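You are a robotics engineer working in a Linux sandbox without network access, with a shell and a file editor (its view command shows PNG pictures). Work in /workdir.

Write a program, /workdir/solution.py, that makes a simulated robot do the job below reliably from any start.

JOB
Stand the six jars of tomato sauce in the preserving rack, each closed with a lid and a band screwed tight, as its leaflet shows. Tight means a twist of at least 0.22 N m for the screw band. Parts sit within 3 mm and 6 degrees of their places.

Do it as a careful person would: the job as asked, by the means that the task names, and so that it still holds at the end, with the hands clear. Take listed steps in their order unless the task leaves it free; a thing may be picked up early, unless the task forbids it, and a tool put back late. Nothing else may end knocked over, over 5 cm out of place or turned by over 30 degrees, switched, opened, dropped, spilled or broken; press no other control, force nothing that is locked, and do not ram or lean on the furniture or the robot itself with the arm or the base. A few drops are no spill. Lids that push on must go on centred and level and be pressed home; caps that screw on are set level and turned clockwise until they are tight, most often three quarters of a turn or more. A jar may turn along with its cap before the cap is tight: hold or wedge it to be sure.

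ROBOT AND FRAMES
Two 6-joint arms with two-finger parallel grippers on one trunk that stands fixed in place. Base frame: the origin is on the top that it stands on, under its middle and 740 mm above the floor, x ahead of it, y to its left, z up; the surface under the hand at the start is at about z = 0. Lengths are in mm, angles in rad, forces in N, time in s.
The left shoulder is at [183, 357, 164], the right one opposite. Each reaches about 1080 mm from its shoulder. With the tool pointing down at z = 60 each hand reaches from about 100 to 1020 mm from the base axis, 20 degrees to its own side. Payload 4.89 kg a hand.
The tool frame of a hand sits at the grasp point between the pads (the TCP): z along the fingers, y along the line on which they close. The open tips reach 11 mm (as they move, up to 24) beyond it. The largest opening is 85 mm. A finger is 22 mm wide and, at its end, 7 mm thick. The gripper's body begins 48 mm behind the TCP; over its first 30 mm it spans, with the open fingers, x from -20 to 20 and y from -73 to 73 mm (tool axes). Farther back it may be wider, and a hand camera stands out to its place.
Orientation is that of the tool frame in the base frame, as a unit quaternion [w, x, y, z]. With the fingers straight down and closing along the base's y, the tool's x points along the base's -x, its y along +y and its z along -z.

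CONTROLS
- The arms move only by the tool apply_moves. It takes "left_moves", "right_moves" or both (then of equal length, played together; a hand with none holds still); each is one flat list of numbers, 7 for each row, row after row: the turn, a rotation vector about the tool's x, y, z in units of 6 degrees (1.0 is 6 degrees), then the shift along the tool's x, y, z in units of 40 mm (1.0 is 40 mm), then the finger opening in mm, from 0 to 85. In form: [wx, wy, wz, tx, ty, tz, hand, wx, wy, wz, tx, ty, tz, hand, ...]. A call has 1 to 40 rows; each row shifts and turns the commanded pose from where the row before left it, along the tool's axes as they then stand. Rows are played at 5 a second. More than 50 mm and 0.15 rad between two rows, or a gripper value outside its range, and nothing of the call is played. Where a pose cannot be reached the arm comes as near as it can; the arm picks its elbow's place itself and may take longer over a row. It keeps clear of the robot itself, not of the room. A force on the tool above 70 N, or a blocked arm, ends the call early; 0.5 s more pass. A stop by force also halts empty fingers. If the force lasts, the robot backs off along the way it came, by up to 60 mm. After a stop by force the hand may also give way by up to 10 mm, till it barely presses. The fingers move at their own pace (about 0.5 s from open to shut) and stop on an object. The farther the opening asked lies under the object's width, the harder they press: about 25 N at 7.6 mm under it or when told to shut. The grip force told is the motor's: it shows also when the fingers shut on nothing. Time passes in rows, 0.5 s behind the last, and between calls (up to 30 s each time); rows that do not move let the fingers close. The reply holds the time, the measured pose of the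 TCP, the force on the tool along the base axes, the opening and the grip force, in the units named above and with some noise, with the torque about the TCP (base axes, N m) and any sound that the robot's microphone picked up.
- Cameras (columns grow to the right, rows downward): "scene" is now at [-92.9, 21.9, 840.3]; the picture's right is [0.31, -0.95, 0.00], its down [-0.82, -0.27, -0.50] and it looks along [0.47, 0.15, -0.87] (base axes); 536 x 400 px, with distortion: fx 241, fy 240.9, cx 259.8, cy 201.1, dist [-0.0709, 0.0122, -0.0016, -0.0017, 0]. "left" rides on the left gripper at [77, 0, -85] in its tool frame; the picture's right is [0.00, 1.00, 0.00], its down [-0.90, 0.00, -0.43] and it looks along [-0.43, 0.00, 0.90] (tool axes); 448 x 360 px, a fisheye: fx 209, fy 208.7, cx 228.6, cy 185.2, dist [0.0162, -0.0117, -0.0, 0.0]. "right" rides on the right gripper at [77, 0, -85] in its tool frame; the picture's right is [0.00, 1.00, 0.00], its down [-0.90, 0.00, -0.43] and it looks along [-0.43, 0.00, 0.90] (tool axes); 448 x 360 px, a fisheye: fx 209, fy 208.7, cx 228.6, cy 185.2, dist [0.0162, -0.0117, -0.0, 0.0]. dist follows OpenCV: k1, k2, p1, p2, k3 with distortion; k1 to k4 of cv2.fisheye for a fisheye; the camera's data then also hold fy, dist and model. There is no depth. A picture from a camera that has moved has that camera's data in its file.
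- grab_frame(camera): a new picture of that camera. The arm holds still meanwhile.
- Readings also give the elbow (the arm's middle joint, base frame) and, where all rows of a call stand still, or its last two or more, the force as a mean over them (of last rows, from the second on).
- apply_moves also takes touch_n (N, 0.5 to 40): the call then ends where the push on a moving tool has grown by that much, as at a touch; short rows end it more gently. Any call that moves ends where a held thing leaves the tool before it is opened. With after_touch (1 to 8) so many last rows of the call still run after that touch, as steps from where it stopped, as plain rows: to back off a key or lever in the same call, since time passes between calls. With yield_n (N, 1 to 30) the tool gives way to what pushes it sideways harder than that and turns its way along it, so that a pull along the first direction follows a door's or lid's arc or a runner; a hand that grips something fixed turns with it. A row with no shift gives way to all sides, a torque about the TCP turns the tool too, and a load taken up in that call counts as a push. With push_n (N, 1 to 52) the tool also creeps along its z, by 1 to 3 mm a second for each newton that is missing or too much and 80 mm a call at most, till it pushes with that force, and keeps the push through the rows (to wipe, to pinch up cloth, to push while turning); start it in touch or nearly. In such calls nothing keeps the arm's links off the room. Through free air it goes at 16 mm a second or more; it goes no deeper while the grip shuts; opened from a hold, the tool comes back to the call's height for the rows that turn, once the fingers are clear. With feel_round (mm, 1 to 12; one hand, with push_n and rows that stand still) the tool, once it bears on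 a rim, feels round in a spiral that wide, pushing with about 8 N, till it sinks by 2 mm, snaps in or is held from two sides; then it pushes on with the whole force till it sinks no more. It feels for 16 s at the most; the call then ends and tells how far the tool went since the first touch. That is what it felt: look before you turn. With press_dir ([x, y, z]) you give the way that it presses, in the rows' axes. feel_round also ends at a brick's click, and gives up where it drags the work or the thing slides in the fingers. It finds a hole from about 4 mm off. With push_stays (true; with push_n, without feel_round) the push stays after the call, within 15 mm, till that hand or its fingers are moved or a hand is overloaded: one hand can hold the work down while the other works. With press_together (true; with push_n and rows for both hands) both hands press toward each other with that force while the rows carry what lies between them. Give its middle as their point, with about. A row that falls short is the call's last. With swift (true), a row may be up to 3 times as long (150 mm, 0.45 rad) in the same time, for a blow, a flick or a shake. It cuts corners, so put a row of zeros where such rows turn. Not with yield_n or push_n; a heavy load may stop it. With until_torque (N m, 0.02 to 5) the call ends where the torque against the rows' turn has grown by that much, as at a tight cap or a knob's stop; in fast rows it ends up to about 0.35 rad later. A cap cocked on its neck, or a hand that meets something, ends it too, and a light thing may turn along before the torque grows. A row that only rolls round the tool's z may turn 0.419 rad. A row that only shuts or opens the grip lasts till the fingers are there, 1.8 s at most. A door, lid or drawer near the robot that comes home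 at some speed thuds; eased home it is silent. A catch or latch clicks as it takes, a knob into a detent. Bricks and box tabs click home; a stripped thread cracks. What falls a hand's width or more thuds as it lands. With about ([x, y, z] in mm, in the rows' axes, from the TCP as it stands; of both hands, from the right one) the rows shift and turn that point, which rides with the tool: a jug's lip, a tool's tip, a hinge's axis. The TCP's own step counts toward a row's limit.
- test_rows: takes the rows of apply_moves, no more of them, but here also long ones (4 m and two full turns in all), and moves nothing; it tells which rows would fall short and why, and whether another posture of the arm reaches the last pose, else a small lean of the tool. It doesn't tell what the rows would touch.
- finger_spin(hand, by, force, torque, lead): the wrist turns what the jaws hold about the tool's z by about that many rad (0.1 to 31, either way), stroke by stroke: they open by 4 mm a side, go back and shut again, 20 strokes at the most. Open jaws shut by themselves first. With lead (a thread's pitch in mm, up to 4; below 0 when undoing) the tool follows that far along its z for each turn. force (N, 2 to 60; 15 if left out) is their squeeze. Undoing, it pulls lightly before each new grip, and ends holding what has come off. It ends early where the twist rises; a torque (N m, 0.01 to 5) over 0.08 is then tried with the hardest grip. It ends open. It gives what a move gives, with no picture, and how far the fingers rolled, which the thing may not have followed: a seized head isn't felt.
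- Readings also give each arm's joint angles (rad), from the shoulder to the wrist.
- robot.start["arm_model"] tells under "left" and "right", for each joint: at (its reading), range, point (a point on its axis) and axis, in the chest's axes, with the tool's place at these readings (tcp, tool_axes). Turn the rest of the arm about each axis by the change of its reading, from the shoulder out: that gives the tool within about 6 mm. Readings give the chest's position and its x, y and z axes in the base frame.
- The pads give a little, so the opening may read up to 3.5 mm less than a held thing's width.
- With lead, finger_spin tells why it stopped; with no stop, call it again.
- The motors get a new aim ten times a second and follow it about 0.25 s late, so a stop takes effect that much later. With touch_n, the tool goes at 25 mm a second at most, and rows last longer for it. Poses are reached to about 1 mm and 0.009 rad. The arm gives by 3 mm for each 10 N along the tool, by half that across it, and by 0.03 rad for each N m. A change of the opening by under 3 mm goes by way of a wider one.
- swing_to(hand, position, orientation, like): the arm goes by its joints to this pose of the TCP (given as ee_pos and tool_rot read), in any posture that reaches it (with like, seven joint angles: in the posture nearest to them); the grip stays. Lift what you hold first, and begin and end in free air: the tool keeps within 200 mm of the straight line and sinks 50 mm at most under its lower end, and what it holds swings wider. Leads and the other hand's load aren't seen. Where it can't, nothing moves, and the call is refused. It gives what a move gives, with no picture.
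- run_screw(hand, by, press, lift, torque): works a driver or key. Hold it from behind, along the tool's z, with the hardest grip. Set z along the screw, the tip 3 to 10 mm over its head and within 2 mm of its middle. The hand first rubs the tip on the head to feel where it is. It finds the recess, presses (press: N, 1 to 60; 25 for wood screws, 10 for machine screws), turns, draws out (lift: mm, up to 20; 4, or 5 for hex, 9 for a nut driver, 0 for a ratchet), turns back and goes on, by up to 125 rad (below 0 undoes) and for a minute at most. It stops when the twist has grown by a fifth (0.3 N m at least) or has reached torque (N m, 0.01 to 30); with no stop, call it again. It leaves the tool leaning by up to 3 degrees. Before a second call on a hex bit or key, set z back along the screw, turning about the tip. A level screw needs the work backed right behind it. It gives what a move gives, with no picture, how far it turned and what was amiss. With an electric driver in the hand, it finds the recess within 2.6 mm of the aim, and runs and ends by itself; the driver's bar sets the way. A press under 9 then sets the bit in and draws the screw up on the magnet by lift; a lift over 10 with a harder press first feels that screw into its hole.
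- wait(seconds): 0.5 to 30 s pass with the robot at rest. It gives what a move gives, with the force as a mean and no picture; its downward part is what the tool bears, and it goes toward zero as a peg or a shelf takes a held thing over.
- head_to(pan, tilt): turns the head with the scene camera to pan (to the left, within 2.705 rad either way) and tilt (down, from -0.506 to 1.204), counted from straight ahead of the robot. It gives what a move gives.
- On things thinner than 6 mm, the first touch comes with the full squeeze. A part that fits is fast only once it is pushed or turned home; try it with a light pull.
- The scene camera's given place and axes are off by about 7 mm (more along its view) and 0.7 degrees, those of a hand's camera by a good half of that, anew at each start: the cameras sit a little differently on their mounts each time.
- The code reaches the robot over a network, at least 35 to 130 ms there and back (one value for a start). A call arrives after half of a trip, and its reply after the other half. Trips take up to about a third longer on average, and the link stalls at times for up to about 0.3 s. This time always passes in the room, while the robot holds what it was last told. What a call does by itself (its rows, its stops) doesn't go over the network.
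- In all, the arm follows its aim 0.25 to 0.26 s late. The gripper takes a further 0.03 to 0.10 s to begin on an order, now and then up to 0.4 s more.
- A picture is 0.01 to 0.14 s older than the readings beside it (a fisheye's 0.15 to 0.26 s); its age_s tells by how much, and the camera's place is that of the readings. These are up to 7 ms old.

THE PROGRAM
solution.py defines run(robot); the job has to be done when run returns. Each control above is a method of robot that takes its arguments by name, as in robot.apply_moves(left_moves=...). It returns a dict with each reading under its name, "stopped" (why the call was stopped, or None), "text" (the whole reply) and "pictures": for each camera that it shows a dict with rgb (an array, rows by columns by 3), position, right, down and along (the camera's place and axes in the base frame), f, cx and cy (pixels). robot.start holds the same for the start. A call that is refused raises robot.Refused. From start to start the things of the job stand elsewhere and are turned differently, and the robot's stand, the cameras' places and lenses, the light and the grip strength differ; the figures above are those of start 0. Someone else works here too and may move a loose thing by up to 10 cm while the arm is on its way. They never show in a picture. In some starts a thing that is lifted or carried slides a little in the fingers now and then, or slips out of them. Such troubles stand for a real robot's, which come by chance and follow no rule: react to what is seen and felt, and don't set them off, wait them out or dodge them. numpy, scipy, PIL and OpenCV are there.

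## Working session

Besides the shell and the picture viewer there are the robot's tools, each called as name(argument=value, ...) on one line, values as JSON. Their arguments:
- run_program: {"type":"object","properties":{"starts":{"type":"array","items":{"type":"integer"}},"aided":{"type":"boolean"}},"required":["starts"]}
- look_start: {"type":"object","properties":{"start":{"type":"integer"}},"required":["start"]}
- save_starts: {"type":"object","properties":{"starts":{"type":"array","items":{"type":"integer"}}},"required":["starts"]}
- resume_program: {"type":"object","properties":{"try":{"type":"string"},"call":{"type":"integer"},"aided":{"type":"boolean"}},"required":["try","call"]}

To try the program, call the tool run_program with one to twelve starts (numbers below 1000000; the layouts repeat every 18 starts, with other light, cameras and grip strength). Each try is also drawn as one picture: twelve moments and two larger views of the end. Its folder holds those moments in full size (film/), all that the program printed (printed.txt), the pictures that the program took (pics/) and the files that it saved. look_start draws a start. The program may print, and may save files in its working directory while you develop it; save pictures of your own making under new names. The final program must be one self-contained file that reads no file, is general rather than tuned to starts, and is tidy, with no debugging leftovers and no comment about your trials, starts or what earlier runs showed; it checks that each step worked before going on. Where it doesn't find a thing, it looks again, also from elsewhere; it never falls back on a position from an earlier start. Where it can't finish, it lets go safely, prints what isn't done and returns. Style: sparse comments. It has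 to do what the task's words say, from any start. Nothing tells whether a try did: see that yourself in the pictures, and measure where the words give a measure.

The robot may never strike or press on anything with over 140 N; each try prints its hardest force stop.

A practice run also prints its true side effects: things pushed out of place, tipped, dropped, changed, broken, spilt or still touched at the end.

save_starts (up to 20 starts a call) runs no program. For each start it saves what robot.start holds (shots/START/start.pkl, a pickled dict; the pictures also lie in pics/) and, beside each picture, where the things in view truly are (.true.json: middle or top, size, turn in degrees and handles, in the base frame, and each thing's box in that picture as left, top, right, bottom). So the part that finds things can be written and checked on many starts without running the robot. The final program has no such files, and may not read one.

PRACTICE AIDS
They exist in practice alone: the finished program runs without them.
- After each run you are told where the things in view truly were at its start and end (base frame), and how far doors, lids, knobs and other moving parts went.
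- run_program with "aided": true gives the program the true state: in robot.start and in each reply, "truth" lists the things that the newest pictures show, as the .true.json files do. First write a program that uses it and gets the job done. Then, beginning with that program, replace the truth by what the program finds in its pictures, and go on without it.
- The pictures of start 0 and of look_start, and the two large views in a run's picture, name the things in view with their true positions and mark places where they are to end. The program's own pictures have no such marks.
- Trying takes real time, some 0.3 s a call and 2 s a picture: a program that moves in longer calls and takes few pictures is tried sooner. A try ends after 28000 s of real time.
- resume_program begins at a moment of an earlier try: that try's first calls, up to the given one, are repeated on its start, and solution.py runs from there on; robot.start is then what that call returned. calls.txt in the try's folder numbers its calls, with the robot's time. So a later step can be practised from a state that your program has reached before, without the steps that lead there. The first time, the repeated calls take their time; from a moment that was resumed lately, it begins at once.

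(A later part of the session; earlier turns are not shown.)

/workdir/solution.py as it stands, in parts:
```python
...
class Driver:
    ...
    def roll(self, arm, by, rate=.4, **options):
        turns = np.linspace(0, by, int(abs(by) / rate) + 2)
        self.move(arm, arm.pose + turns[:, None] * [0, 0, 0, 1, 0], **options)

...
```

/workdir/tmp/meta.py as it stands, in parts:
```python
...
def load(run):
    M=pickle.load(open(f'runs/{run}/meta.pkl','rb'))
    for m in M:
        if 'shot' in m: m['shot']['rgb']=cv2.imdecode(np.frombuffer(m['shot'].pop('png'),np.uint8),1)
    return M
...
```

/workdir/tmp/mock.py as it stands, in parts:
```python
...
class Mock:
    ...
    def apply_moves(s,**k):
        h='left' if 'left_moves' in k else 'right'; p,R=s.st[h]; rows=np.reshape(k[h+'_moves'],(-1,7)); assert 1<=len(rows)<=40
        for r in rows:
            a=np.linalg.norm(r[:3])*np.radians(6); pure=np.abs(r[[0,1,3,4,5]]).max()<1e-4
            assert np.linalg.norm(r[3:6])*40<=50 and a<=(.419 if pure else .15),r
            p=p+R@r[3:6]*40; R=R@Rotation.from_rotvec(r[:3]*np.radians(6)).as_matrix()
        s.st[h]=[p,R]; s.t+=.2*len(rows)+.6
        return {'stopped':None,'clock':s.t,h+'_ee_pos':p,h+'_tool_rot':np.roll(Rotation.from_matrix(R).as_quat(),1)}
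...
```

View /workdir/runs/014_start2/film.png

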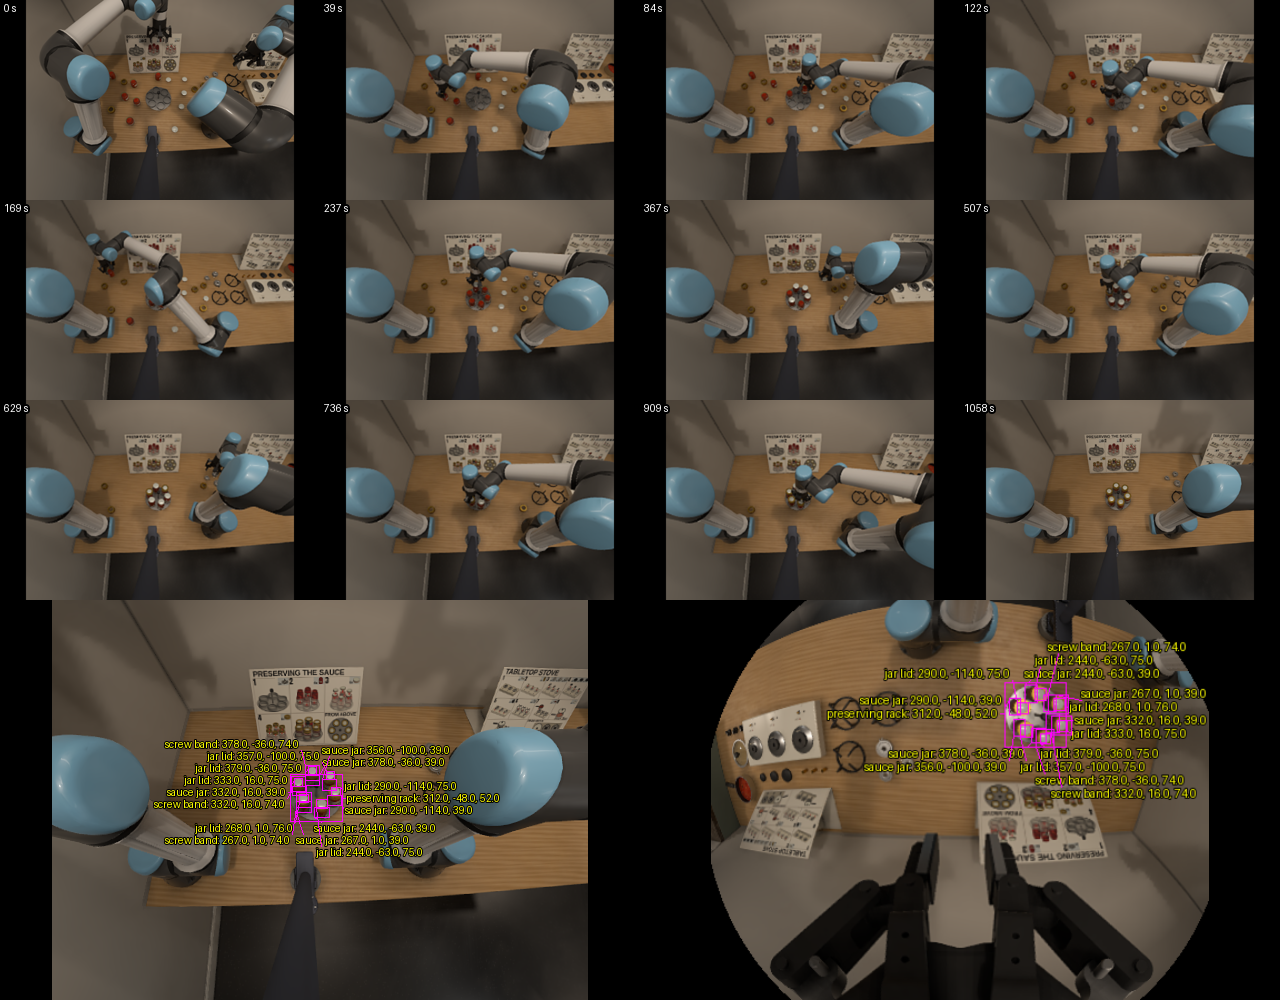

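```bash
cd /workdir && cat tmp/meta.py | head -40; cat > tmp/rel.py <<'E'
import sys,pickle,numpy as np
for run in sys.argv[1:]:
    M=pickle.load(open(f'runs/{run}/meta.pkl','rb'))
    print(run)
    last={}
    for i,m in enumerate(M):
        T=m['truth'] or []
        for b in T:
            if 'band' in b['name'] and b['centre'][2]>60:
                js=[j for j in T if 'sauce' in j['name'] and np.hypot(*(np.array(j['centre'][:2])-b['centre'][:2]))<6]
                if js:
                    j=js[0]; key=tuple(np.round(np.array(j['centre'][:2])/30).astype(int))
                    rel=(b['yaw']-j['yaw']+180)%360-180
                    v=(round(rel),round(j['yaw']))
                    if last.get(key)!=v:
                        print(' p',i,j['centre'][:2],'z',b['centre'][2],'band',b['yaw'],'jar',j['yaw'],'rel %.1f'%rel)
                    last[key]=v
E
python3 tmp/rel.py 014_start0 014_start2 014_start7; python3 -c "
import pickle
M=pickle.load(open('runs/014_start2/meta.pkl','rb'));print(M[-1]['truth'][-1])"
```

```text
import pickle,cv2,numpy as np,sys
def load(run):
    M=pickle.load(open(f'runs/{run}/meta.pkl','rb'))
    for m in M:
        if 'shot' in m: m['shot']['rgb']=cv2.imdecode(np.frombuffer(m['shot'].pop('png'),np.uint8),1)
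    return M
def montage(ims,cols=4,path='tmp/m1.png',size=None):
    if size: ims=[cv2.resize(i,size,interpolation=cv2.INTER_CUBIC) if i.shape[1::-1]!=size else i for i in ims]
    ims=list(ims)+[0*ims[0]]*(-len(ims)%cols)
    cv2.imwrite(path,np.vstack([np.hstack(ims[i:i+cols]) for i in range(0,len(ims),cols)])[...,::-1])
def label(im,t): return cv2.putText(np.ascontiguousarray(im).copy(),str(t),(4,14),0,.5,(255,255,0),1)
if __name__=='__main__':
    M=load(sys.argv[1]); sel=eval(sys.argv[2]) if len(sys.argv)>2 else range(len(M))
    montage([label(M[i]['shot']['rgb'],f"{i} {M[i]['cam']} {M[i]['tag']}") for i in sel],size=(448,360))
014_start0
 p 56 [437.0, 294.0] z 79.0 band -23.0 jar -138.0 rel 115.0
 p 57 [435.0, 294.0] z 75.0 band 15.0 jar -170.0 rel -175.0
 p 58 [437.0, 293.0] z 75.0 band -122.0 jar 143.0 rel 95.0
 p 61 [435.0, 292.0] z 74.0 band 115.0 jar 27.0 rel 88.0
 p 63 [436.0, 292.0] z 74.0 band 115.0 jar 27.0 rel 88.0
 p 65 [388.0, 186.0] z 74.0 band -174.0 jar 38.0 rel 148.0
 p 71 [388.0, 186.0] z 74.0 band -175.0 jar 38.0 rel 147.0
 p 74 [375.0, 322.0] z 79.0 band -113.0 jar 34.0 rel -147.0
 p 75 [376.0, 321.0] z 75.0 band -78.0 jar 19.0 rel -97.0
 p 76 [376.0, 322.0] z 75.0 band 155.0 jar -22.0 rel 177.0
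 p 77 [375.0, 319.0] z 74.0 band 32.0 jar -138.0 rel 170.0
 p 78 [375.0, 320.0] z 74.0 band -90.0 jar 100.0 rel 170.0
 p 79 [389.0, 186.0] z 74.0 band -174.0 jar 38.0 rel 148.0
 p 81 [375.0, 321.0] z 74.0 band -125.0 jar 66.0 rel 169.0
 p 81 [438.0, 290.0] z 74.0 band 112.0 jar 24.0 rel 88.0
 p 82 [445.0, 225.0] z 78.0 band 14.0 jar 52.0 rel -38.0
 p 83 [444.0, 224.0] z 75.0 band 44.0 jar 21.0 rel 23.0
 p 84 [444.0, 224.0] z 74.0 band -80.0 jar -43.0 rel -37.0
 p 85 [444.0, 224.0] z 74.0 band 155.0 jar -166.0 rel -39.0
 p 86 [444.0, 224.0] z 74.0 band 31.0 jar 70.0 rel -39.0
 p 87 [390.0, 186.0] z 74.0 band -175.0 jar 38.0 rel 147.0
 p 89 [445.0, 225.0] z 74.0 band -15.0 jar 25.0 rel -40.0
 p 89 [377.0, 321.0] z 74.0 band -125.0 jar 66.0 rel 169.0
 p 94 [440.0, 290.0] z 74.0 band 112.0 jar 23.0 rel 89.0
 p 95 [445.0, 224.0] z 74.0 band -15.0 jar 25.0 rel -40.0
014_start2
 p 45 [330.0, 15.0] z 78.0 band -80.0 jar -116.0 rel 36.0
 p 46 [330.0, 16.0] z 75.0 band -24.0 jar -124.0 rel 100.0
 p 47 [329.0, 14.0] z 74.0 band -147.0 jar 167.0 rel 46.0
 p 48 [330.0, 15.0] z 74.0 band 145.0 jar 101.0 rel 44.0
 p 61 [265.0, 1.0] z 78.0 band -132.0 jar 66.0 rel 162.0
 p 62 [267.0, 1.0] z 75.0 band -77.0 jar 50.0 rel -127.0
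 p 63 [266.0, 0.0] z 74.0 band -161.0 jar 32.0 rel 167.0
 p 63 [331.0, 16.0] z 74.0 band 145.0 jar 100.0 rel 45.0
 p 70 [243.0, -63.0] z 74.0 band -60.0 jar 147.0 rel 153.0
 p 75 [379.0, -34.0] z 78.0 band 44.0 jar 65.0 rel -21.0
 p 76 [379.0, -33.0] z 75.0 band 99.0 jar 46.0 rel 53.0
 p 77 [378.0, -36.0] z 74.0 band -26.0 jar -18.0 rel -8.0
014_start7
 p 60 [303.0, 202.0] z 78.0 band -16.0 jar 21.0 rel -37.0
 p 61 [303.0, 200.0] z 75.0 band 18.0 jar -12.0 rel 30.0
 p 62 [304.0, 200.0] z 74.0 band -105.0 jar -95.0 rel -10.0
 p 63 [306.0, 201.0] z 74.0 band -163.0 jar -152.0 rel -11.0
 p 71 [248.0, 162.0] z 78.0 band -171.0 jar -6.0 rel -165.0
 p 72 [306.0, 201.0] z 74.0 band -162.0 jar -152.0 rel -10.0
 p 72 [250.0, 162.0] z 75.0 band -126.0 jar -16.0 rel -110.0
 p 73 [306.0, 201.0] z 74.0 band -163.0 jar -152.0 rel -11.0
 p 73 [248.0, 163.0] z 74.0 band 166.0 jar -44.0 rel -150.0
 p 78 [306.0, 201.0] z 74.0 band -162.0 jar -152.0 rel -10.0
 p 78 [369.0, 102.0] z 78.0 band 16.0 jar -84.0 rel 100.0
 p 79 [370.0, 102.0] z 75.0 band 51.0 jar -103.0 rel 154.0
 p 80 [371.0, 101.0] z 74.0 band -73.0 jar 177.0 rel 110.0
{'name': 'screw band', 'centre': [332.0, 16.0, 74.0], 'size': [52.0, 52.0, 21.0], 'yaw': 145.0, 'tilt': 0, 'foot_top_z': [64.0, 85.0]}
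```

```bash
cd /workdir && for r in 014_start0 014_start7; do echo $r; grep -E ' (twist|band top|ran) ' runs/$r/log.txt | awk '/band top/{printf "\n%s top %s: ", $3, $6} / ran /{printf "ran %s", $5} /twist/{ if ($6>0) {gsub(/\]/,"",$9); printf "%s ", $9} }'; echo; done; ls runs
```

```text
014_start0

p56 top 89.5: ran 7.47
p57 top 86.3: ran 2.44
p58 top 85.2: 0.26 0.21 0.27 0.20 0.20 0.24 0.25 0.20 0.29 0.24 0.24 
p62 top 88.7: ran 6.21
p63 top 85.4: 0.26 0.32 0.20 
p67 top 89.2: ran 7
p68 top 85.8: 0.03 0.05 0.05 0.00 0.06 0.19 0.22 0.21 0.22 0.24 0.27 
p69 top 85.2: 0.23 0.21 0.31 0.23 0.19 0.22 0.22 0.25 0.17 0.28 0.24 
p70 top 85.2: 0.28 0.30 0.24 
p74 top 89.8: ran 7.94
p75 top 86.2: ran 2.28
p76 top 85.2: 0.17 0.20 0.10 0.15 0.26 0.20 0.20 0.20 0.15 0.19 0.22 
p77 top 85.3: 0.25 0.24 0.26 0.23 0.19 0.16 0.19 0.15 0.18 0.22 0.20 
p78 top 85: 0.25 0.24 0.29 
p82 top 89.2: ran 7
p83 top 85.8: 0.00 0.01 0.05 0.04 0.12 0.18 0.21 0.19 0.25 0.24 0.20 
p84 top 85.1: 0.17 0.20 0.21 0.21 0.21 0.26 0.26 0.22 0.23 0.20 0.23 
p85 top 85.1: 0.23 0.26 0.24 0.24 0.23 0.24 0.24 0.19 0.25 0.23 0.23 
p86 top 85.3: 0.22 0.27 0.26 0.27 
p92 top 88.8: ran 6.37
p93 top 85.5: 0.02 0.05 0.17 0.20 0.29 0.25 0.22 0.25 0.21 0.28 0.21 
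p94 top 85.1: 0.29 0.23 0.23 0.29 0.24 0.23 0.24 0.24 0.22 0.26 0.22 
p95 top 85.3: 0.26 0.24 0.24 0.24 0.27 0.28 
014_start7

p49 top 89: ran 6.68
p50 top 85.7: 0.05 0.03 -0.01 0.27 0.25 0.26 
p54 top 89: ran 6.68
p55 top 85.6: 0.05 0.02 0.17 0.26 0.28 0.20 0.24 0.22 0.26 0.21 0.19 
p56 top 85.1: 0.25 0.16 0.22 0.27 0.26 0.23 0.28 
p60 top 88.7: ran 6.21
p61 top 85.6: 0.03 0.02 0.09 0.19 0.22 0.22 0.16 0.28 0.18 0.26 0.25 
p62 top 85.1: 0.22 0.24 0.26 0.25 0.31 
p66 top 88.9: ran 6.53
p67 top 85.1: -0.01 0.25 0.28 0.22 0.23 0.22 0.26 0.22 0.24 0.25 0.28 
p71 top 89.1: ran 6.84
p72 top 85.6: 0.05 0.02 0.05 0.22 0.31 0.26 
p78 top 89: ran 6.68
p79 top 85.8: 0.04 0.06 0.02 0.20 0.19 0.18 0.25 0.23 0.22 0.23 0.25 
p89 top 85.3: 0.20 0.25 0.21 0.33 
002_start4
003_start4
004_start4
005_start4
006_start4
007_start4
008_start4
009_start4
010_start2
010_start5
011_start0
011_start2
011_start5
012_start1
012_start10
012_start11
012_start13
012_start14
012_start16
012_start17
012_start3
012_start6
012_start7
012_start8
012_start9
013_start0
013_start10
013_start2
014_start0
014_start2
014_start5
014_start7
```

```bash
cd /workdir && grep -E ' p(58|59) ' runs/014_start0/log.txt | cut -c1-170 | head -24; sed -n '1,3p' runs/014_start0/calls.txt | cut -c1-200; grep -nE '^ *5[23][0-9]\b' runs/014_start0/calls.txt | cut -c1-140; for r in 006 007 008 009; do echo == $r; head -c 1500 runs/${r}_start4/printed.txt; done
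```

```text
551 c461 p58 measure 0.0537 0.539 [1.60 -0.50 0.00]
551 c461 p58 band seen 1 ([1.60 -0.50] [-1.55 0.01])
555 c465 p58 settle [-0.25 0.39 0.00] [-0.25 0.39 0.10] [-0.05 -0.51 -0.90] [0.45 -0.41 0.90]
557 c466 p58 touch stopped in row 4 (left hand): the force on the tool changed by as much as was asked; the commanded pose now lies on the row's line, as far along as the
557 c466 p58 band top 85.2 5.8 [0.95 -0.21]
558 c467 p58 twist 18 0 [-0.04 0.16 -0.01] [-4.60 0.00 18.60] [438.60 292.90 108.40] 28.8
560 c468 p58 twist 35 0 [-0.20 0.28 0.03] [-7.80 -0.80 34.80] [438.70 293.50 108.10] 29.6
561 c469 p58 twist 52 0 [-0.13 0.28 -0.03] [-5.80 -0.70 52.00] [438.50 293.10 107.60] 32
563 c470 p58 twist 52 0.2 [-0.12 0.33 0.26] [-5.50 -0.60 50.60] [438.00 293.50 107.60] 31.7
564 c471 p58 twist 52 0.2 [-0.01 0.23 0.21] [-3.10 -0.40 52.70] [437.70 293.20 107.50] 32.2
566 c472 p58 twist 52 0.2 [0.00 0.23 0.27] [-2.80 -0.70 51.90] [437.30 292.80 107.40] 32.2
568 c473 p58 twist 52 0.2 [0.06 0.22 0.20] [-3.70 -0.80 53.40] [436.50 292.90 107.60] 30.8
570 c474 p58 twist 52 0.2 [0.07 0.15 0.20] [-2.30 -0.10 50.90] [436.60 292.60 107.50] 30.9
572 c475 p58 twist 52 0.2 [-0.04 0.10 0.24] [-3.70 -0.30 51.70] [436.30 292.80 107.50] 30.9
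573 c476 p58 twist 52 0.2 [0.00 0.14 0.25] [-4.20 -0.20 51.10] [436.40 292.80 107.50] 30.9
575 c477 p58 twist 52 0.2 [-0.02 0.00 0.20] [-2.70 1.20 50.00] [435.90 292.60 107.70] 30.9
576 c478 p58 twist 52 0.2 [-0.07 0.03 0.29] [-2.90 -0.10 52.30] [435.90 292.70 107.60] 31.5
578 c479 p58 twist 52 0.2 [-0.08 0.06 0.24] [-1.20 0.80 53.20] [436.00 292.90 107.60] 31.5
580 c480 p58 twist 52 0.2 [-0.14 0.05 0.24] [-2.20 1.20 52.20] [436.10 292.90 107.60] 31.5
582 c481 p58 STOPPED stopped in row 5 (left hand): the held thing left the tool; the commanded pose is now the measured one
583 c482 p58 transfer left 0 4.7 [319.52 -15.69 34.00 -0.79 0.00] Place(at=array([390.61, 184.85,   0.  ]), slot=5)
587 c486 p59 pick band [319.52 -15.69 0.00] ([-0.22 1.17 0.00] 1 [0.31 0.48])
594 c492 p59 settle [0.39 0.02 1.20] [-0.91 -0.28 -0.80] [-0.21 1.02 0.30] [1.19 0.32 0.10]
596 c494 p59 took 51.2 24.3 [-0.30 -1.10 0.60] [0.56 -0.00 34.09]
1 0.2 s test_rows
2 3.2 s apply_moves
3 3.3 s test_rows
520:520 632.6 s apply_moves
521:521 636.4 s apply_moves
522:522 637.4 s apply_moves
523:523 637.4 s grab_frame
524:524 638.6 s apply_moves
525:525 639.9 s apply_moves
526:526 641.4 s apply_moves
527:527 643.0 s apply_moves
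528:528 644.5 s apply_moves
529:529 646.1 s apply_moves
530:530 647.7 s apply_moves
531:531 649.2 s apply_moves
532:532 651.2 s apply_moves
533:533 652.4 s apply_moves
534:534 652.6 s test_rows
535:535 657.8 s apply_moves
536:536 658.7 s apply_moves
537:537 658.8 s grab_frame
538:538 658.9 s test_rows
539:539 660.3 s apply_moves
== 006
== 007
== 008
== 009
```

```bash
cd /workdir && cat > tmp/exp_head.py <<'E'
import numpy as np
from scipy.spatial.transform import Rotation
np.set_printoptions(precision=2, suppress=True, linewidth=200)
LOG=open('log.txt','w')
def P(*a): print(*a,file=LOG,flush=True)
class X:
    def __init__(s,robot,h): s.r=robot; s.h=h; s.R=dict(robot.start); s.open=28.
    def g(s,k): return np.array(s.R[f'{s.h}_{k}'],float)
    def axes(s): return Rotation.from_quat(np.roll(s.g('tool_rot'),-1)).as_matrix()
    def rows(s,steps,**o):
        A=s.axes(); rows=[]
        for shift,turn in steps:
            w=np.array([0,0,turn]) if np.isscalar(turn) else A.T@np.array(turn)
            rows+=[*(w/np.radians(6)),*(A.T@np.array(shift,float)/40),s.open]
            A=A@Rotation.from_rotvec(w).as_matrix()
        r=s.r.apply_moves(**{f'{s.h}_moves':[float(v) for v in rows]},**o); s.R.update(r)
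        if r['stopped']: P('STOP',r['stopped'][:120])
        return r
    def truth(s):
        T=s.r.grab_frame(camera=s.h)['truth']; p=s.g('ee_pos')
        def near(n): 
            c=[t for t in T if n in t['name']]
            return min(c,key=lambda t:np.hypot(*(np.array(t['centre'][:2])-p[:2]))) if c else None
        return near('sauce'),near('band'),near('rack')
    def show(s,tag,truth=True):
        t=''
        if truth:
            j,b,k=s.truth()
            t=f"jar {j['centre']} y{j['yaw']} t{j['tilt']} band {b and b['centre']} rel {b and (b['yaw']-j['yaw'])%360} rack {k and (k['centre'][:2],k['yaw'])}"
        P(tag,'F',s.g('ft_force'),'T',s.g('ft_torque'),'p',s.g('ee_pos'),'o',s.g('opening'),t)
Z=[0,0,0]
E
cp solution.py tmp/solution_dev_014.py
cat tmp/exp_head.py > solution.py; cat >> solution.py <<'E'
def run(robot):
    x=X(robot,'left')
    x.show('start')
    x.rows([(Z,.1)]*3+[(Z,0)],push_n=52); x.show('base')
    x.rows([(Z,.1)]*3+[(Z,0)],push_n=52); x.show('base')
    way=np.array([-54,-40,0.]); way/=np.linalg.norm(way)
    for k in range(7):
        x.rows([(way*.75,0)]*2+[(Z,0)]*2,push_n=52); x.show(f'side {k}',False)
        x.rows([(Z,.05)]*3+[(Z,0)],push_n=52); x.show(f'turn {k}')
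E
```

```text
(no output)
```

resume_program(try="014_start0", call=469, aided=true)

```text
start 0: the program ran to its end; ended at 585 s after 26 calls; force stops 0; side effects: cn band2 is still touched; picture: runs/015_start0/film.png
truly, at the start (base frame, mm): preserving rack middle [381.0, 253.0, 52.0], turned -84.0 degrees; sauce jar middle [426.0, 538.0, 35.0], turned -74.0 degrees; jar lid middle [413.0, 0.0, 8.0], turned -2.0 degrees; sauce jar middle [213.0, 394.0, 35.0], turned 19.0 degrees; jar lid middle [194.0, 232.0, 8.0], turned -125.0 degrees; sauce jar middle [570.0, 617.0, 35.0], turned -170.0 degrees; jar lid middle [369.0, 100.0, 8.0], turned -85.0 degrees; sauce jar middle [318.0, 581.0, 35.0], turned 2.0 degrees; jar lid middle [257.0, -100.0, 8.0], turned 98.0 degrees; sauce jar middle [107.0, 550.0, 35.0], turned 172.0 degrees; jar lid middle [522.0, -55.0, 8.0], turned 15.0 degrees; sauce jar middle [619.0, 513.0, 35.0], turned 8.0 degrees; jar lid middle [393.0, -161.0, 8.0], turned -91.0 degrees; screw band middle [357.0, 709.0, 11.0], turned 159.0 degrees; screw band middle [446.0, 696.0, 11.0], turned 32.0 degrees; screw band middle [466.0, 447.0, 11.0], turned 110.0 degrees
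truly, at the end (base frame, mm): preserving rack middle [382.0, 252.0, 51.0], turned -84.0 degrees; sauce jar middle [437.0, 291.0, 39.0], turned 58.0 degrees; jar lid middle [444.0, 226.0, 75.0], turned 19.0 degrees; sauce jar middle [328.0, 212.0, 39.0], turned -110.0 degrees; jar lid middle [319.0, 280.0, 76.0], turned -14.0 degrees; sauce jar middle [390.0, 184.0, 39.0], turned 76.0 degrees; jar lid middle [391.0, 184.0, 76.0], turned -93.0 degrees; sauce jar middle [319.0, 280.0, 39.0], turned 83.0 degrees; jar lid middle [328.0, 212.0, 76.0], turned 15.0 degrees; sauce jar middle [445.0, 225.0, 39.0], turned 90.0 degrees; jar lid middle [373.0, 322.0, 75.0], turned 141.0 degrees; sauce jar middle [374.0, 321.0, 39.0], turned 44.0 degrees; jar lid middle [437.0, 290.0, 75.0], turned 103.0 degrees; screw band middle [357.0, 709.0, 11.0], turned 159.0 degrees; screw band middle [437.0, 291.0, 74.0], turned 146.0 degrees; screw band middle [78.0, 82.0, 11.0], turned 108.0 degrees
```

```bash
cd /workdir && cat runs/015_start0/log.txt
```

```text
start F [-5.7 -0.6 52.4] T [-0.13  0.31  0.02] p [438.5 293.2 107.6] o 32.1 jar [438.0, 294.0, 39.0] y143.0 t0 band [438.0, 293.0, 74.0] rel 95.0 rack ([381.0, 253.0], -84.0)
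base F [-8.7  0.5 52.4] T [-0.28  0.46  0.23] p [438.4 293.5 107.6] o 32.1 jar [437.0, 294.0, 39.0] y132.0 t0 band [438.0, 294.0, 74.0] rel 90.0 rack ([381.0, 253.0], -84.0)
base F [-6.4 -0.6 52.3] T [-0.27  0.51  0.22] p [438.6 293.1 107.6] o 32.1 jar [438.0, 294.0, 39.0] y115.0 t0 band [438.0, 293.0, 74.0] rel 90.0 rack ([381.0, 253.0], -84.0)
side 0 F [-4.  -1.3 52. ] T [-0.16  0.38  0.09] p [438.1 292.4 107.5] o 32.1 
turn 0 F [-5.8 -0.8 52.4] T [-0.16  0.39  0.24] p [438.  292.4 107.5] o 32.1 jar [438.0, 294.0, 39.0] y107.0 t0 band [438.0, 294.0, 74.0] rel 89.0 rack ([382.0, 253.0], -84.0)
side 1 F [-4.6  2.2 51.6] T [0.1  0.21 0.04] p [437.4 292.1 107.6] o 32.1 
turn 1 F [-6.   3.2 53.3] T [0.06 0.2  0.24] p [437.1 291.8 107.7] o 31.0 jar [438.0, 293.0, 39.0] y99.0 t0 band [438.0, 293.0, 74.0] rel 89.0 rack ([382.0, 253.0], -84.0)
side 2 F [-4.3  2.2 52.1] T [ 0.12  0.03 -0.01] p [436.8 291.5 107.5] o 31.0 
turn 2 F [-4.1  1.7 52.3] T [0.08 0.09 0.22] p [436.9 291.5 107.5] o 31.0 jar [438.0, 293.0, 39.0] y91.0 t0 band [438.0, 293.0, 74.0] rel 89.0 rack ([382.0, 253.0], -84.0)
side 3 F [-3.6  2.7 53.5] T [ 0.14 -0.09  0.13] p [436.4 291.2 107.5] o 31.0 
turn 3 F [-3.2  2.7 51.8] T [0.12 0.02 0.27] p [436.2 291.2 107.6] o 31.0 jar [438.0, 293.0, 39.0] y82.0 t0 band [438.0, 293.0, 74.0] rel 89.0 rack ([382.0, 253.0], -84.0)
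side 4 F [-0.5  3.8 50. ] T [ 0.13 -0.17  0.12] p [435.4 291.  107.3] o 32.1 
turn 4 F [-1.1  5.5 52.4] T [ 0.12 -0.17  0.31] p [435.4 290.8 107.4] o 31.6 jar [438.0, 292.0, 39.0] y74.0 t0 band [438.0, 292.0, 74.0] rel 89.0 rack ([382.0, 253.0], -84.0)
side 5 F [ 1.2  5.5 52.1] T [ 0.09 -0.23  0.09] p [435.  290.7 107.3] o 32.1 
turn 5 F [ 1.1  6.6 50.9] T [ 0.07 -0.27  0.26] p [434.7 290.5 107.5] o 32.1 jar [438.0, 291.0, 39.0] y66.0 t0 band [438.0, 291.0, 74.0] rel 88.0 rack ([382.0, 253.0], -84.0)
side 6 F [ 2.4  9.  50.9] T [ 0.11 -0.26  0.14] p [434.5 290.3 107.5] o 32.1 
turn 6 F [ 3.8  6.8 51.4] T [-0.11 -0.3   0.21] p [434.2 290.2 107.5] o 32.1 jar [437.0, 291.0, 39.0] y58.0 t0 band [437.0, 291.0, 74.0] rel 88.0 rack ([382.0, 252.0], -84.0)
```

```bash
cd /workdir && cat tmp/exp_head.py > solution.py; cat >> solution.py <<'E'
def run(robot):
    x=X(robot,'left')
    x.rows([(Z,.1)]*3+[(Z,0)],push_n=52); x.show('base')
    way=np.array([-54,-40,0.]); way/=np.linalg.norm(way)
    x.rows([(way*2,.05)]*5+[(Z,0)]*2,push_n=52); x.show(f'side')
    for k in range(7):
        x.rows([(way*.7,.03)]*3+[(Z,.05)]*3+[(Z,0)],push_n=52); x.show(f'turn {k}')
        if np.hypot(*x.g('ft_force')[:2])>22: break
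E
```

```text
(no output)
```

resume_program(try="014_start0", call=469, aided=true)

```text
start 0: the program ran to its end; ended at 580 s after 18 calls; force stops 0; side effects: cn lid5 is still touched; cn band2 is still touched; picture: runs/016_start0/film.png
truly, at the start (base frame, mm): preserving rack middle [381.0, 253.0, 52.0], turned -84.0 degrees; sauce jar middle [426.0, 538.0, 35.0], turned -74.0 degrees; jar lid middle [413.0, 0.0, 8.0], turned -2.0 degrees; sauce jar middle [213.0, 394.0, 35.0], turned 19.0 degrees; jar lid middle [194.0, 232.0, 8.0], turned -125.0 degrees; sauce jar middle [570.0, 617.0, 35.0], turned -170.0 degrees; jar lid middle [369.0, 100.0, 8.0], turned -85.0 degrees; sauce jar middle [318.0, 581.0, 35.0], turned 2.0 degrees; jar lid middle [257.0, -100.0, 8.0], turned 98.0 degrees; sauce jar middle [107.0, 550.0, 35.0], turned 172.0 degrees; jar lid middle [522.0, -55.0, 8.0], turned 15.0 degrees; sauce jar middle [619.0, 513.0, 35.0], turned 8.0 degrees; jar lid middle [393.0, -161.0, 8.0], turned -91.0 degrees; screw band middle [357.0, 709.0, 11.0], turned 159.0 degrees; screw band middle [446.0, 696.0, 11.0], turned 32.0 degrees; screw band middle [466.0, 447.0, 11.0], turned 110.0 degrees
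truly, at the end (base frame, mm): preserving rack middle [381.0, 252.0, 52.0], turned -84.0 degrees; sauce jar middle [431.0, 290.0, 42.0], turned 34.0 degrees; jar lid middle [444.0, 225.0, 76.0], turned 19.0 degrees; sauce jar middle [327.0, 211.0, 39.0], turned -110.0 degrees; jar lid middle [319.0, 280.0, 76.0], turned -14.0 degrees; sauce jar middle [389.0, 183.0, 39.0], turned 76.0 degrees; jar lid middle [390.0, 183.0, 76.0], turned -93.0 degrees; sauce jar middle [319.0, 279.0, 39.0], turned 83.0 degrees; jar lid middle [327.0, 212.0, 76.0], turned 15.0 degrees; sauce jar middle [444.0, 224.0, 39.0], turned 90.0 degrees; jar lid middle [373.0, 321.0, 76.0], turned 141.0 degrees; sauce jar middle [373.0, 321.0, 39.0], turned 44.0 degrees; jar lid middle [425.0, 286.0, 78.0], turned 79.0 degrees; screw band middle [357.0, 709.0, 11.0], turned 159.0 degrees; screw band middle [446.0, 696.0, 11.0], turned 32.0 degrees; screw band middle [425.0, 287.0, 77.0], turned 121.0 degrees
```

```bash
cd /workdir && cat runs/016_start0/log.txt
```

```text
base F [-8.7  0.  53.1] T [-0.3   0.42  0.24] p [438.4 293.5 107.6] o 32.1 jar [437.0, 294.0, 39.0] y132.0 t0 band [438.0, 294.0, 74.0] rel 90.0 rack ([381.0, 253.0], -84.0)
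side F [ 5.   5.3 51.6] T [ 0.43 -0.24  0.16] p [434.8 288.5 107.1] o 32.7 jar [436.0, 291.0, 39.0] y118.0 t0 band [436.0, 291.0, 74.0] rel 90.0 rack ([381.0, 253.0], -84.0)
turn 0 F [ 4.7  6.3 50.2] T [ 0.46 -0.39  0.2 ] p [433.  288.5 107.1] o 34.0 jar [436.0, 291.0, 39.0] y105.0 t0 band [436.0, 291.0, 74.0] rel 89.0 rack ([381.0, 253.0], -84.0)
turn 1 F [ 2.6  9.8 51.5] T [ 0.31 -0.65  0.27] p [431.5 288.1 106.8] o 33.0 jar [436.0, 291.0, 39.0] y92.0 t0 band [436.0, 291.0, 74.0] rel 89.0 rack ([381.0, 253.0], -84.0)
turn 2 F [ 7.6 16.3 52. ] T [ 0.37 -0.8   0.34] p [431.4 288.  106.8] o 34.0 jar [437.0, 291.0, 39.0] y79.0 t1 band [436.0, 290.0, 75.0] rel 89.0 rack ([381.0, 252.0], -84.0)
turn 3 F [ 9.5 16.1 51.6] T [ 0.37 -0.89  0.45] p [429.8 287.2 107.4] o 33.5 jar [435.0, 290.0, 40.0] y66.0 t2 band [435.0, 289.0, 75.0] rel 89.0 rack ([381.0, 252.0], -84.0)
turn 4 F [ 7.3 11.6 52.2] T [ 0.18 -0.78  0.31] p [428.  284.9 107.8] o 33.5 jar [436.0, 289.0, 41.0] y56.0 t5 band [435.0, 286.0, 76.0] rel 88.0 rack ([381.0, 252.0], -84.0)
turn 5 F [ 6.4 12.6 53.2] T [ 0.34 -0.73  0.38] p [425.3 283.5 108.1] o 33.5 jar [435.0, 288.0, 41.0] y43.0 t7 band [432.0, 284.0, 76.0] rel 88.0 rack ([381.0, 252.0], -84.0)
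turn 6 F [ 2.9 -0.6 10.8] T [-0.03 -0.12 -0.01] p [418.7 278.9  92.1] o 53.9 jar [431.0, 290.0, 42.0] y34.0 t10 band [425.0, 287.0, 77.0] rel 87.0 rack ([381.0, 252.0], -84.0)
```

```bash
cd /workdir && cat tmp/exp_head.py > solution.py; cat >> solution.py <<'E'
def run(robot):
    x=X(robot,'left')
    def waits(n=5):
        T=[x.g('ft_torque')[2]]
        for _ in range(n):
            x.R.update(robot.wait(seconds=.5)); T.append(x.g('ft_torque')[2])
        P('   waits',np.array(T),x.g('ft_force'))
    def turning(n=10,deeper=0.,**o):
        T=[];F=[]
        for i in range(n):
            f=x.g('ft_force')
            r=x.rows([([.05*f[0],.05*f[1],-deeper/2*(i==0)],.03)]*2,**o); T.append(x.g('ft_torque')[2]); F.append(x.g('ft_force'))
            if r['stopped']: break
        P('   turning',np.array(T),'mean %.3f'%np.mean(T[2:]),np.mean(F,0),np.array(F)[:,2])
    x.rows([(Z,.1)]*3+[(Z,0)],push_n=52); x.show('base'); waits()
    turning(); x.show('52')
    for k in range(4):
        turning(8,1.5); x.show(f'deeper {k}')
        if x.g('ft_force')[2]<45: break
    waits()
E
```

```text
(no output)
```

resume_program(try="014_start0", call=469, aided=true)

```text
start 0: the program ran to its end; ended at 619 s after 59 calls; force stops 0; side effects: cn band2 is still touched; picture: runs/017_start0/film.png
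truly, at the start (base frame, mm): preserving rack middle [381.0, 253.0, 52.0], turned -84.0 degrees; sauce jar middle [426.0, 538.0, 35.0], turned -74.0 degrees; jar lid middle [413.0, 0.0, 8.0], turned -2.0 degrees; sauce jar middle [213.0, 394.0, 35.0], turned 19.0 degrees; jar lid middle [194.0, 232.0, 8.0], turned -125.0 degrees; sauce jar middle [570.0, 617.0, 35.0], turned -170.0 degrees; jar lid middle [369.0, 100.0, 8.0], turned -85.0 degrees; sauce jar middle [318.0, 581.0, 35.0], turned 2.0 degrees; jar lid middle [257.0, -100.0, 8.0], turned 98.0 degrees; sauce jar middle [107.0, 550.0, 35.0], turned 172.0 degrees; jar lid middle [522.0, -55.0, 8.0], turned 15.0 degrees; sauce jar middle [619.0, 513.0, 35.0], turned 8.0 degrees; jar lid middle [393.0, -161.0, 8.0], turned -91.0 degrees; screw band middle [357.0, 709.0, 11.0], turned 159.0 degrees; screw band middle [446.0, 696.0, 11.0], turned 32.0 degrees; screw band middle [466.0, 447.0, 11.0], turned 110.0 degrees
truly, at the end (base frame, mm): preserving rack middle [382.0, 253.0, 51.0], turned -84.0 degrees; sauce jar middle [437.0, 291.0, 39.0], turned -6.0 degrees; jar lid middle [444.0, 226.0, 75.0], turned 18.0 degrees; sauce jar middle [328.0, 212.0, 39.0], turned -110.0 degrees; jar lid middle [320.0, 281.0, 76.0], turned -14.0 degrees; sauce jar middle [390.0, 184.0, 39.0], turned 76.0 degrees; jar lid middle [390.0, 184.0, 76.0], turned -94.0 degrees; sauce jar middle [320.0, 281.0, 39.0], turned 83.0 degrees; jar lid middle [328.0, 213.0, 76.0], turned 15.0 degrees; sauce jar middle [445.0, 225.0, 39.0], turned 90.0 degrees; jar lid middle [374.0, 322.0, 75.0], turned 140.0 degrees; sauce jar middle [374.0, 322.0, 39.0], turned 43.0 degrees; jar lid middle [437.0, 291.0, 75.0], turned 38.0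 degrees; screw band middle [357.0, 709.0, 11.0], turned 159.0 degrees; screw band middle [446.0, 696.0, 11.0], turned 32.0 degrees; screw band middle [437.0, 292.0, 74.0], turned 81.0 degrees
```

```bash
cd /workdir && cat runs/017_start0/log.txt
```

```text
base F [-8.7  0.  53.1] T [-0.3   0.42  0.24] p [438.4 293.5 107.6] o 32.1 jar [437.0, 294.0, 39.0] y132.0 t0 band [438.0, 294.0, 74.0] rel 90.0 rack ([381.0, 253.0], -84.0)
   waits [0.24 0.14 0.11 0.05 0.01 0.01] [-7.2 -1.  50.3]
   turning [0.27 0.28 0.25 0.28 0.27 0.28 0.34 0.16 0.22 0.27] mean 0.259 [-3.23 -1.19 49.67] [49.9 50.3 47.4 48.5 48.5 51.6 52.1 49.4 49.7 49.3]
52 F [-3.7 -0.1 49.3] T [0.03 0.13 0.27] p [436.4 292.3 107.4] o 32.1 jar [438.0, 294.0, 39.0] y100.0 t0 band [438.0, 294.0, 74.0] rel 89.0 rack ([382.0, 253.0], -84.0)
   turning [0.21 0.31 0.3  0.33 0.24 0.36 0.28 0.28] mean 0.298 [-1.65  0.47 52.49] [52.5 53.6 52.9 51.5 51.1 51.8 52.8 53.7]
deeper 0 F [-1.9  0.3 53.7] T [ 0.01 -0.14  0.28] p [435.8 292.5 107.6] o 31.2 jar [438.0, 294.0, 39.0] y74.0 t0 band [438.0, 294.0, 74.0] rel 88.0 rack ([382.0, 253.0], -84.0)
   turning [0.34 0.27 0.28 0.31 0.3  0.3  0.3  0.29] mean 0.297 [-0.74  0.55 54.71] [55.6 55.  55.1 54.4 54.5 55.2 54.  53.9]
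deeper 1 F [ 0.1 -1.2 53.9] T [-0.25 -0.24  0.29] p [435.4 293.1 107.4] o 31.1 jar [438.0, 293.0, 39.0] y47.0 t0 band [438.0, 293.0, 74.0] rel 88.0 rack ([382.0, 253.0], -84.0)
   turning [0.32 0.3  0.3  0.25 0.3  0.37 0.31 0.36] mean 0.315 [-0.41 -0.1  59.02] [57.8 57.6 59.8 59.5 59.5 59.4 59.6 59. ]
deeper 2 F [-0.1 -0.1 59. ] T [-0.35  0.05  0.36] p [436.1 293.1 107.1] o 32.3 jar [439.0, 292.0, 39.0] y21.0 t0 band [439.0, 292.0, 74.0] rel 87.0 rack ([382.0, 253.0], -84.0)
   turning [0.26 0.23 0.18 0.15 0.21 0.18 0.3  0.16] mean 0.197 [ 1.21 -0.82 62.61] [64.1 63.4 63.4 59.7 62.4 62.7 62.3 62.9]
deeper 3 F [ 0.8 -1.4 62.9] T [-0.15  0.23  0.16] p [435.9 291.8 106.8] o 34.8 jar [437.0, 291.0, 39.0] y-5.0 t0 band [437.0, 291.0, 74.0] rel 86.0 rack ([382.0, 253.0], -84.0)
   waits [0.16 0.09 0.06 0.04 0.03 0.01] [ 0.1 -1.3 61.3]
```

```bash
cd /workdir && cat tmp/exp_head.py > solution.py; cat >> solution.py <<'E'
def run(robot):
    x=X(robot,'left')
    def relax():
        for _ in range(2):
            f=x.g('ft_force'); x.rows([([.07*f[0],.07*f[1],0],0)]*2+[(Z,0)]*5,push_n=52)
    for rate,n in ((.05,8),(.15,4)):
        for th in (.25,.3,.35,.4,.45):
            relax(); a=x.axes(); t0=x.g('ft_torque')[2]
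            r=x.rows([(Z,rate)]*n,push_n=52,until_torque=th)
            x.show(f'rate {rate} th {th} t0 {t0} turned %.2f'%Rotation.from_matrix(a.T@x.axes()).magnitude())
            if not r['stopped']: break
    P(r['text'])
E
```

```text
(no output)
```

resume_program(try="014_start0", call=469, aided=true)

```text
start 0: the program ran to its end; ended at 616 s after 40 calls; force stops 0; side effects: cn band2 is still touched; picture: runs/018_start0/film.png
truly, at the start (base frame, mm): preserving rack middle [381.0, 253.0, 52.0], turned -84.0 degrees; sauce jar middle [426.0, 538.0, 35.0], turned -74.0 degrees; jar lid middle [413.0, 0.0, 8.0], turned -2.0 degrees; sauce jar middle [213.0, 394.0, 35.0], turned 19.0 degrees; jar lid middle [194.0, 232.0, 8.0], turned -125.0 degrees; sauce jar middle [570.0, 617.0, 35.0], turned -170.0 degrees; jar lid middle [369.0, 100.0, 8.0], turned -85.0 degrees; sauce jar middle [318.0, 581.0, 35.0], turned 2.0 degrees; jar lid middle [257.0, -100.0, 8.0], turned 98.0 degrees; sauce jar middle [107.0, 550.0, 35.0], turned 172.0 degrees; jar lid middle [522.0, -55.0, 8.0], turned 15.0 degrees; sauce jar middle [619.0, 513.0, 35.0], turned 8.0 degrees; jar lid middle [393.0, -161.0, 8.0], turned -91.0 degrees; screw band middle [357.0, 709.0, 11.0], turned 159.0 degrees; screw band middle [446.0, 696.0, 11.0], turned 32.0 degrees; screw band middle [466.0, 447.0, 11.0], turned 110.0 degrees
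truly, at the end (base frame, mm): preserving rack middle [383.0, 253.0, 52.0], turned -84.0 degrees; sauce jar middle [439.0, 294.0, 39.0], turned 50.0 degrees; jar lid middle [446.0, 226.0, 76.0], turned 19.0 degrees; sauce jar middle [329.0, 212.0, 39.0], turned -110.0 degrees; jar lid middle [321.0, 281.0, 76.0], turned -14.0 degrees; sauce jar middle [391.0, 185.0, 39.0], turned 76.0 degrees; jar lid middle [392.0, 184.0, 76.0], turned -93.0 degrees; sauce jar middle [321.0, 281.0, 39.0], turned 83.0 degrees; jar lid middle [329.0, 213.0, 76.0], turned 15.0 degrees; sauce jar middle [446.0, 226.0, 39.0], turned 90.0 degrees; jar lid middle [375.0, 323.0, 76.0], turned 141.0 degrees; sauce jar middle [375.0, 322.0, 39.0], turned 44.0 degrees; jar lid middle [439.0, 293.0, 75.0], turned 95.0 degrees; screw band middle [357.0, 709.0, 11.0], turned 159.0 degrees; screw band middle [439.0, 294.0, 74.0], turned 139.0 degrees; screw band middle [78.0, 82.0, 11.0], turned 108.0 degrees
```

```bash
cd /workdir && cat runs/018_start0/log.txt | cut -c1-260; cat runs/018_start0/printed.txt
```

```text
STOP stopped in row 3 (left hand): the torque grew by the amount asked; the commanded pose is now the measured one
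rate 0.05 th 0.25 t0 -0.03 turned 0.07 F [-1.   0.1  6.2] T [-0.09  0.13  0.02] p [438.2 292.5 108.7] o 27.7 jar [436.0, 294.0, 39.0] y143.0 t0 band [436.0, 294.0, 74.0] rel 90.0 rack ([381.0, 253.0], -84.0)
STOP stopped in row 3 (left hand): the torque grew by the amount asked; the commanded pose is now the measured one
rate 0.05 th 0.3 t0 -0.03 turned 0.04 F [-0.1 -1.1  5.7] T [-0.05  0.03 -0.06] p [440.2 292.2 108.7] o 27.5 jar [436.0, 294.0, 39.0] y140.0 t0 band [436.0, 294.0, 74.0] rel 90.0 rack ([382.0, 253.0], -84.0)
STOP stopped in row 5 (left hand): the torque grew by the amount asked; the commanded pose is now the measured one
rate 0.05 th 0.35 t0 0.03 turned 0.14 F [-1.4 -0.7  8.4] T [0.   0.14 0.07] p [441.1 290.8 108.7] o 27.4 jar [437.0, 295.0, 39.0] y130.0 t0 band [437.0, 295.0, 74.0] rel 90.0 rack ([382.0, 253.0], -84.0)
STOP stopped in row 3 (left hand): the torque grew by the amount asked; the commanded pose is now the measured one
rate 0.05 th 0.4 t0 -0.02 turned 0.06 F [ 0.2 -0.4 10.1] T [ 0.03  0.08 -0.01] p [441.9 290.3 108.7] o 27.2 jar [437.0, 295.0, 39.0] y125.0 t0 band [437.0, 295.0, 74.0] rel 91.0 rack ([382.0, 253.0], -84.0)
rate 0.05 th 0.45 t0 0.05 turned 0.39 F [-5.3 -6.5 51.3] T [-0.33  0.8   0.34] p [443.  288.6 107.5] o 32.0 jar [438.0, 294.0, 39.0] y107.0 t0 band [438.0, 294.0, 74.0] rel 89.0 rack ([382.0, 253.0], -84.0)
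STOP stopped in row 2 (left hand): the torque grew by the amount asked; the commanded pose is now the measured one
rate 0.15 th 0.25 t0 0.15 turned 0.07 F [ 0.8 -1.4 12.9] T [0.04 0.12 0.02] p [441.3 287.6 108.5] o 27.6 jar [438.0, 295.0, 39.0] y100.0 t0 band [438.0, 295.0, 74.0] rel 89.0 rack ([382.0, 253.0], -84.0)
STOP stopped in row 2 (left hand): the torque grew by the amount asked; the commanded pose is now the measured one
rate 0.15 th 0.3 t0 0.01 turned 0.06 F [-0.2 -0.6 10.9] T [0.05 0.06 0.02] p [442.1 286.3 108.7] o 27.6 jar [438.0, 295.0, 39.0] y93.0 t0 band [438.0, 295.0, 74.0] rel 90.0 rack ([383.0, 253.0], -84.0)
STOP stopped in row 3 (left hand): the torque grew by the amount asked; the commanded pose is now the measured one
rate 0.15 th 0.35 t0 0.03 turned 0.11 F [ 0.7 -0.5 12.2] T [0.02 0.   0.07] p [442.5 285.8 108.4] o 27.5 jar [438.0, 295.0, 39.0] y84.0 t0 band [438.0, 295.0, 74.0] rel 89.0 rack ([383.0, 253.0], -84.0)
STOP stopped in row 3 (left hand): the torque grew by the amount asked; the commanded pose is now the measured one
rate 0.15 th 0.4 t0 0.04 turned 0.28 F [-0.3 -1.1 13. ] T [ 0.08 -0.02  0.05] p [441.9 284.6 108.3] o 27.7 jar [438.0, 295.0, 39.0] y68.0 t0 band [438.0, 295.0, 74.0] rel 90.0 rack ([383.0, 253.0], -84.0)
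STOP stopped in row 3 (left hand): the torque grew by the amount asked; the commanded pose is now the measured one
rate 0.15 th 0.45 t0 0.04 turned 0.35 F [ 1.2 -1.2 13.1] T [ 0.04 -0.14  0.  ] p [440.8 282.6 108.3] o 28.5 jar [439.0, 294.0, 39.0] y50.0 t0 band [439.0, 294.0, 74.0] rel 89.0 rack ([383.0, 253.0], -84.0)
clock: 616.4
left_ee_pos: [440.8, 282.6, 108.3]
left_tool_rot: [-0.013, -0.623, 0.782, -0.003]
left_ft_force: [1.2, -1.2, 13.1]
left_ft_torque: [0.04, -0.14, 0.0]
left_opening: 28.5
left_finger_force: 1.1
left_joint angles: [-0.003, -0.066, 0.0, 2.285, 2.199, 1.55, 1.342]
left_elbow: [29.8, 413.5, 586.1]
right_ee_pos: [361.3, -283.2, 682.0]
right_tool_rot: [-0.002, -0.002, 1.0, -0.001]
right_ft_force: [0.3, 0.0, -1.3]
right_ft_torque: [-0.01, -0.02, 0.01]
right_opening: 85.3
right_finger_force: 0.0
right_joint angles: [0.01, 0.002, 0.0, 0.545, 0.543, 1.573, 0.005]
right_elbow: [60.3, -411.9, 589.0]
left joints allow a turn about the tool's z of: [4.363, -1.571]
chest position: [0.0, -0.0, 164.0]
chest axes: [[1.0, 0.0, 0.0002], [0.0, 1.0, 0.0001], [-0.0002, -0.0001, 1.0]]
head pan, tilt: [0.316, 1.049]
stopped in row 3 (left hand): the torque grew by the amount asked; the commanded pose is now the measured one
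```

```bash
cd /workdir && cat tmp/exp_head.py > solution.py; cat >> solution.py <<'E'
def run(robot):
    x=X(robot,'left')
    def to(p,step=25,**o):
        d=np.array(p,float)-x.g('ee_pos'); n=int(np.linalg.norm(d)/step)+1
        x.rows([(d/n,0)]*n+[(Z,0)],**o)
    x.rows([(Z,.1)]*3+[(Z,0)],push_n=52); x.show('base')
    x.rows([([0,0,5],0)]*5); x.rows([([0,0,10],0)]*2)
    j,b,k=x.truth(); c=np.array(b['centre'][:2])
    y=x.axes()[:,1]; d=(np.arctan2(y[1],y[0])-np.arctan2(41,55)+np.pi/2)%np.pi-np.pi/2
    x.open=60; x.rows([(Z,d/5)]*5+[(Z,0)])
    to([*c,125]); to([*c,92],10); x.open=35; x.rows([(Z,0)]*5); x.show('grip')
    to([*c,190],15); to([318,560,190]); to([318,560,100],15); x.rows([([0,0,-3],0)]*8,touch_n=5); x.show('down')
    x.open=64; x.rows([(Z,0)]*3); to([318,560,130]); x.open=28; x.rows([(Z,0)]*3)
    def relax():
        j,b,k=x.truth(); c=np.array(b['centre'][:2])
        x.rows([([0,0,5],0)]*4); to([*c,112]); x.rows([([0,0,-3],0)]*5,touch_n=5)
        for push in (25,52,52):
            f=x.g('ft_force'); x.rows([([.1*f[0],.1*f[1],0],0)]*1+[(Z,0)]*4,push_n=push)
    relax(); x.show('pressed')
    for i in range(14):
        f=x.g('ft_force')
        r=x.rows([([.03*f[0],.03*f[1],0],.02)]*2); x.show(f'step {i}')
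        if x.g('ft_torque')[2]>.7: break
E
```

```text
(no output)
```

resume_program(try="014_start0", call=469, aided=true)

```text
start 0: the program ran to its end; ended at 609 s after 54 calls; force stops 0; side effects: cn band2 is still touched; cn lid5 is still touched; picture: runs/019_start0/film.png
truly, at the start (base frame, mm): preserving rack middle [381.0, 253.0, 52.0], turned -84.0 degrees; sauce jar middle [426.0, 538.0, 35.0], turned -74.0 degrees; jar lid middle [413.0, 0.0, 8.0], turned -2.0 degrees; sauce jar middle [213.0, 394.0, 35.0], turned 19.0 degrees; jar lid middle [194.0, 232.0, 8.0], turned -125.0 degrees; sauce jar middle [570.0, 617.0, 35.0], turned -170.0 degrees; jar lid middle [369.0, 100.0, 8.0], turned -85.0 degrees; sauce jar middle [318.0, 581.0, 35.0], turned 2.0 degrees; jar lid middle [257.0, -100.0, 8.0], turned 98.0 degrees; sauce jar middle [107.0, 550.0, 35.0], turned 172.0 degrees; jar lid middle [522.0, -55.0, 8.0], turned 15.0 degrees; sauce jar middle [619.0, 513.0, 35.0], turned 8.0 degrees; jar lid middle [393.0, -161.0, 8.0], turned -91.0 degrees; screw band middle [357.0, 709.0, 11.0], turned 159.0 degrees; screw band middle [446.0, 696.0, 11.0], turned 32.0 degrees; screw band middle [466.0, 447.0, 11.0], turned 110.0 degrees
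truly, at the end (base frame, mm): preserving rack middle [381.0, 253.0, 52.0], turned -84.0 degrees; sauce jar middle [315.0, 561.0, 35.0], turned 102.0 degrees; jar lid middle [444.0, 226.0, 76.0], turned 19.0 degrees; sauce jar middle [328.0, 212.0, 39.0], turned -109.0 degrees; jar lid middle [319.0, 280.0, 76.0], turned -14.0 degrees; sauce jar middle [390.0, 184.0, 39.0], turned 77.0 degrees; jar lid middle [391.0, 184.0, 76.0], turned -93.0 degrees; sauce jar middle [319.0, 280.0, 39.0], turned 83.0 degrees; jar lid middle [328.0, 212.0, 76.0], turned 15.0 degrees; sauce jar middle [445.0, 226.0, 39.0], turned 90.0 degrees; jar lid middle [373.0, 322.0, 76.0], turned 141.0 degrees; sauce jar middle [373.0, 322.0, 39.0], turned 44.0 degrees; jar lid middle [316.0, 560.0, 71.0], turned 148.0 degrees; screw band middle [357.0, 709.0, 11.0], turned 159.0 degrees; screw band middle [446.0, 696.0, 11.0], turned 32.0 degrees; screw band middle [315.0, 561.0, 70.0], turned -168.0 degrees
```

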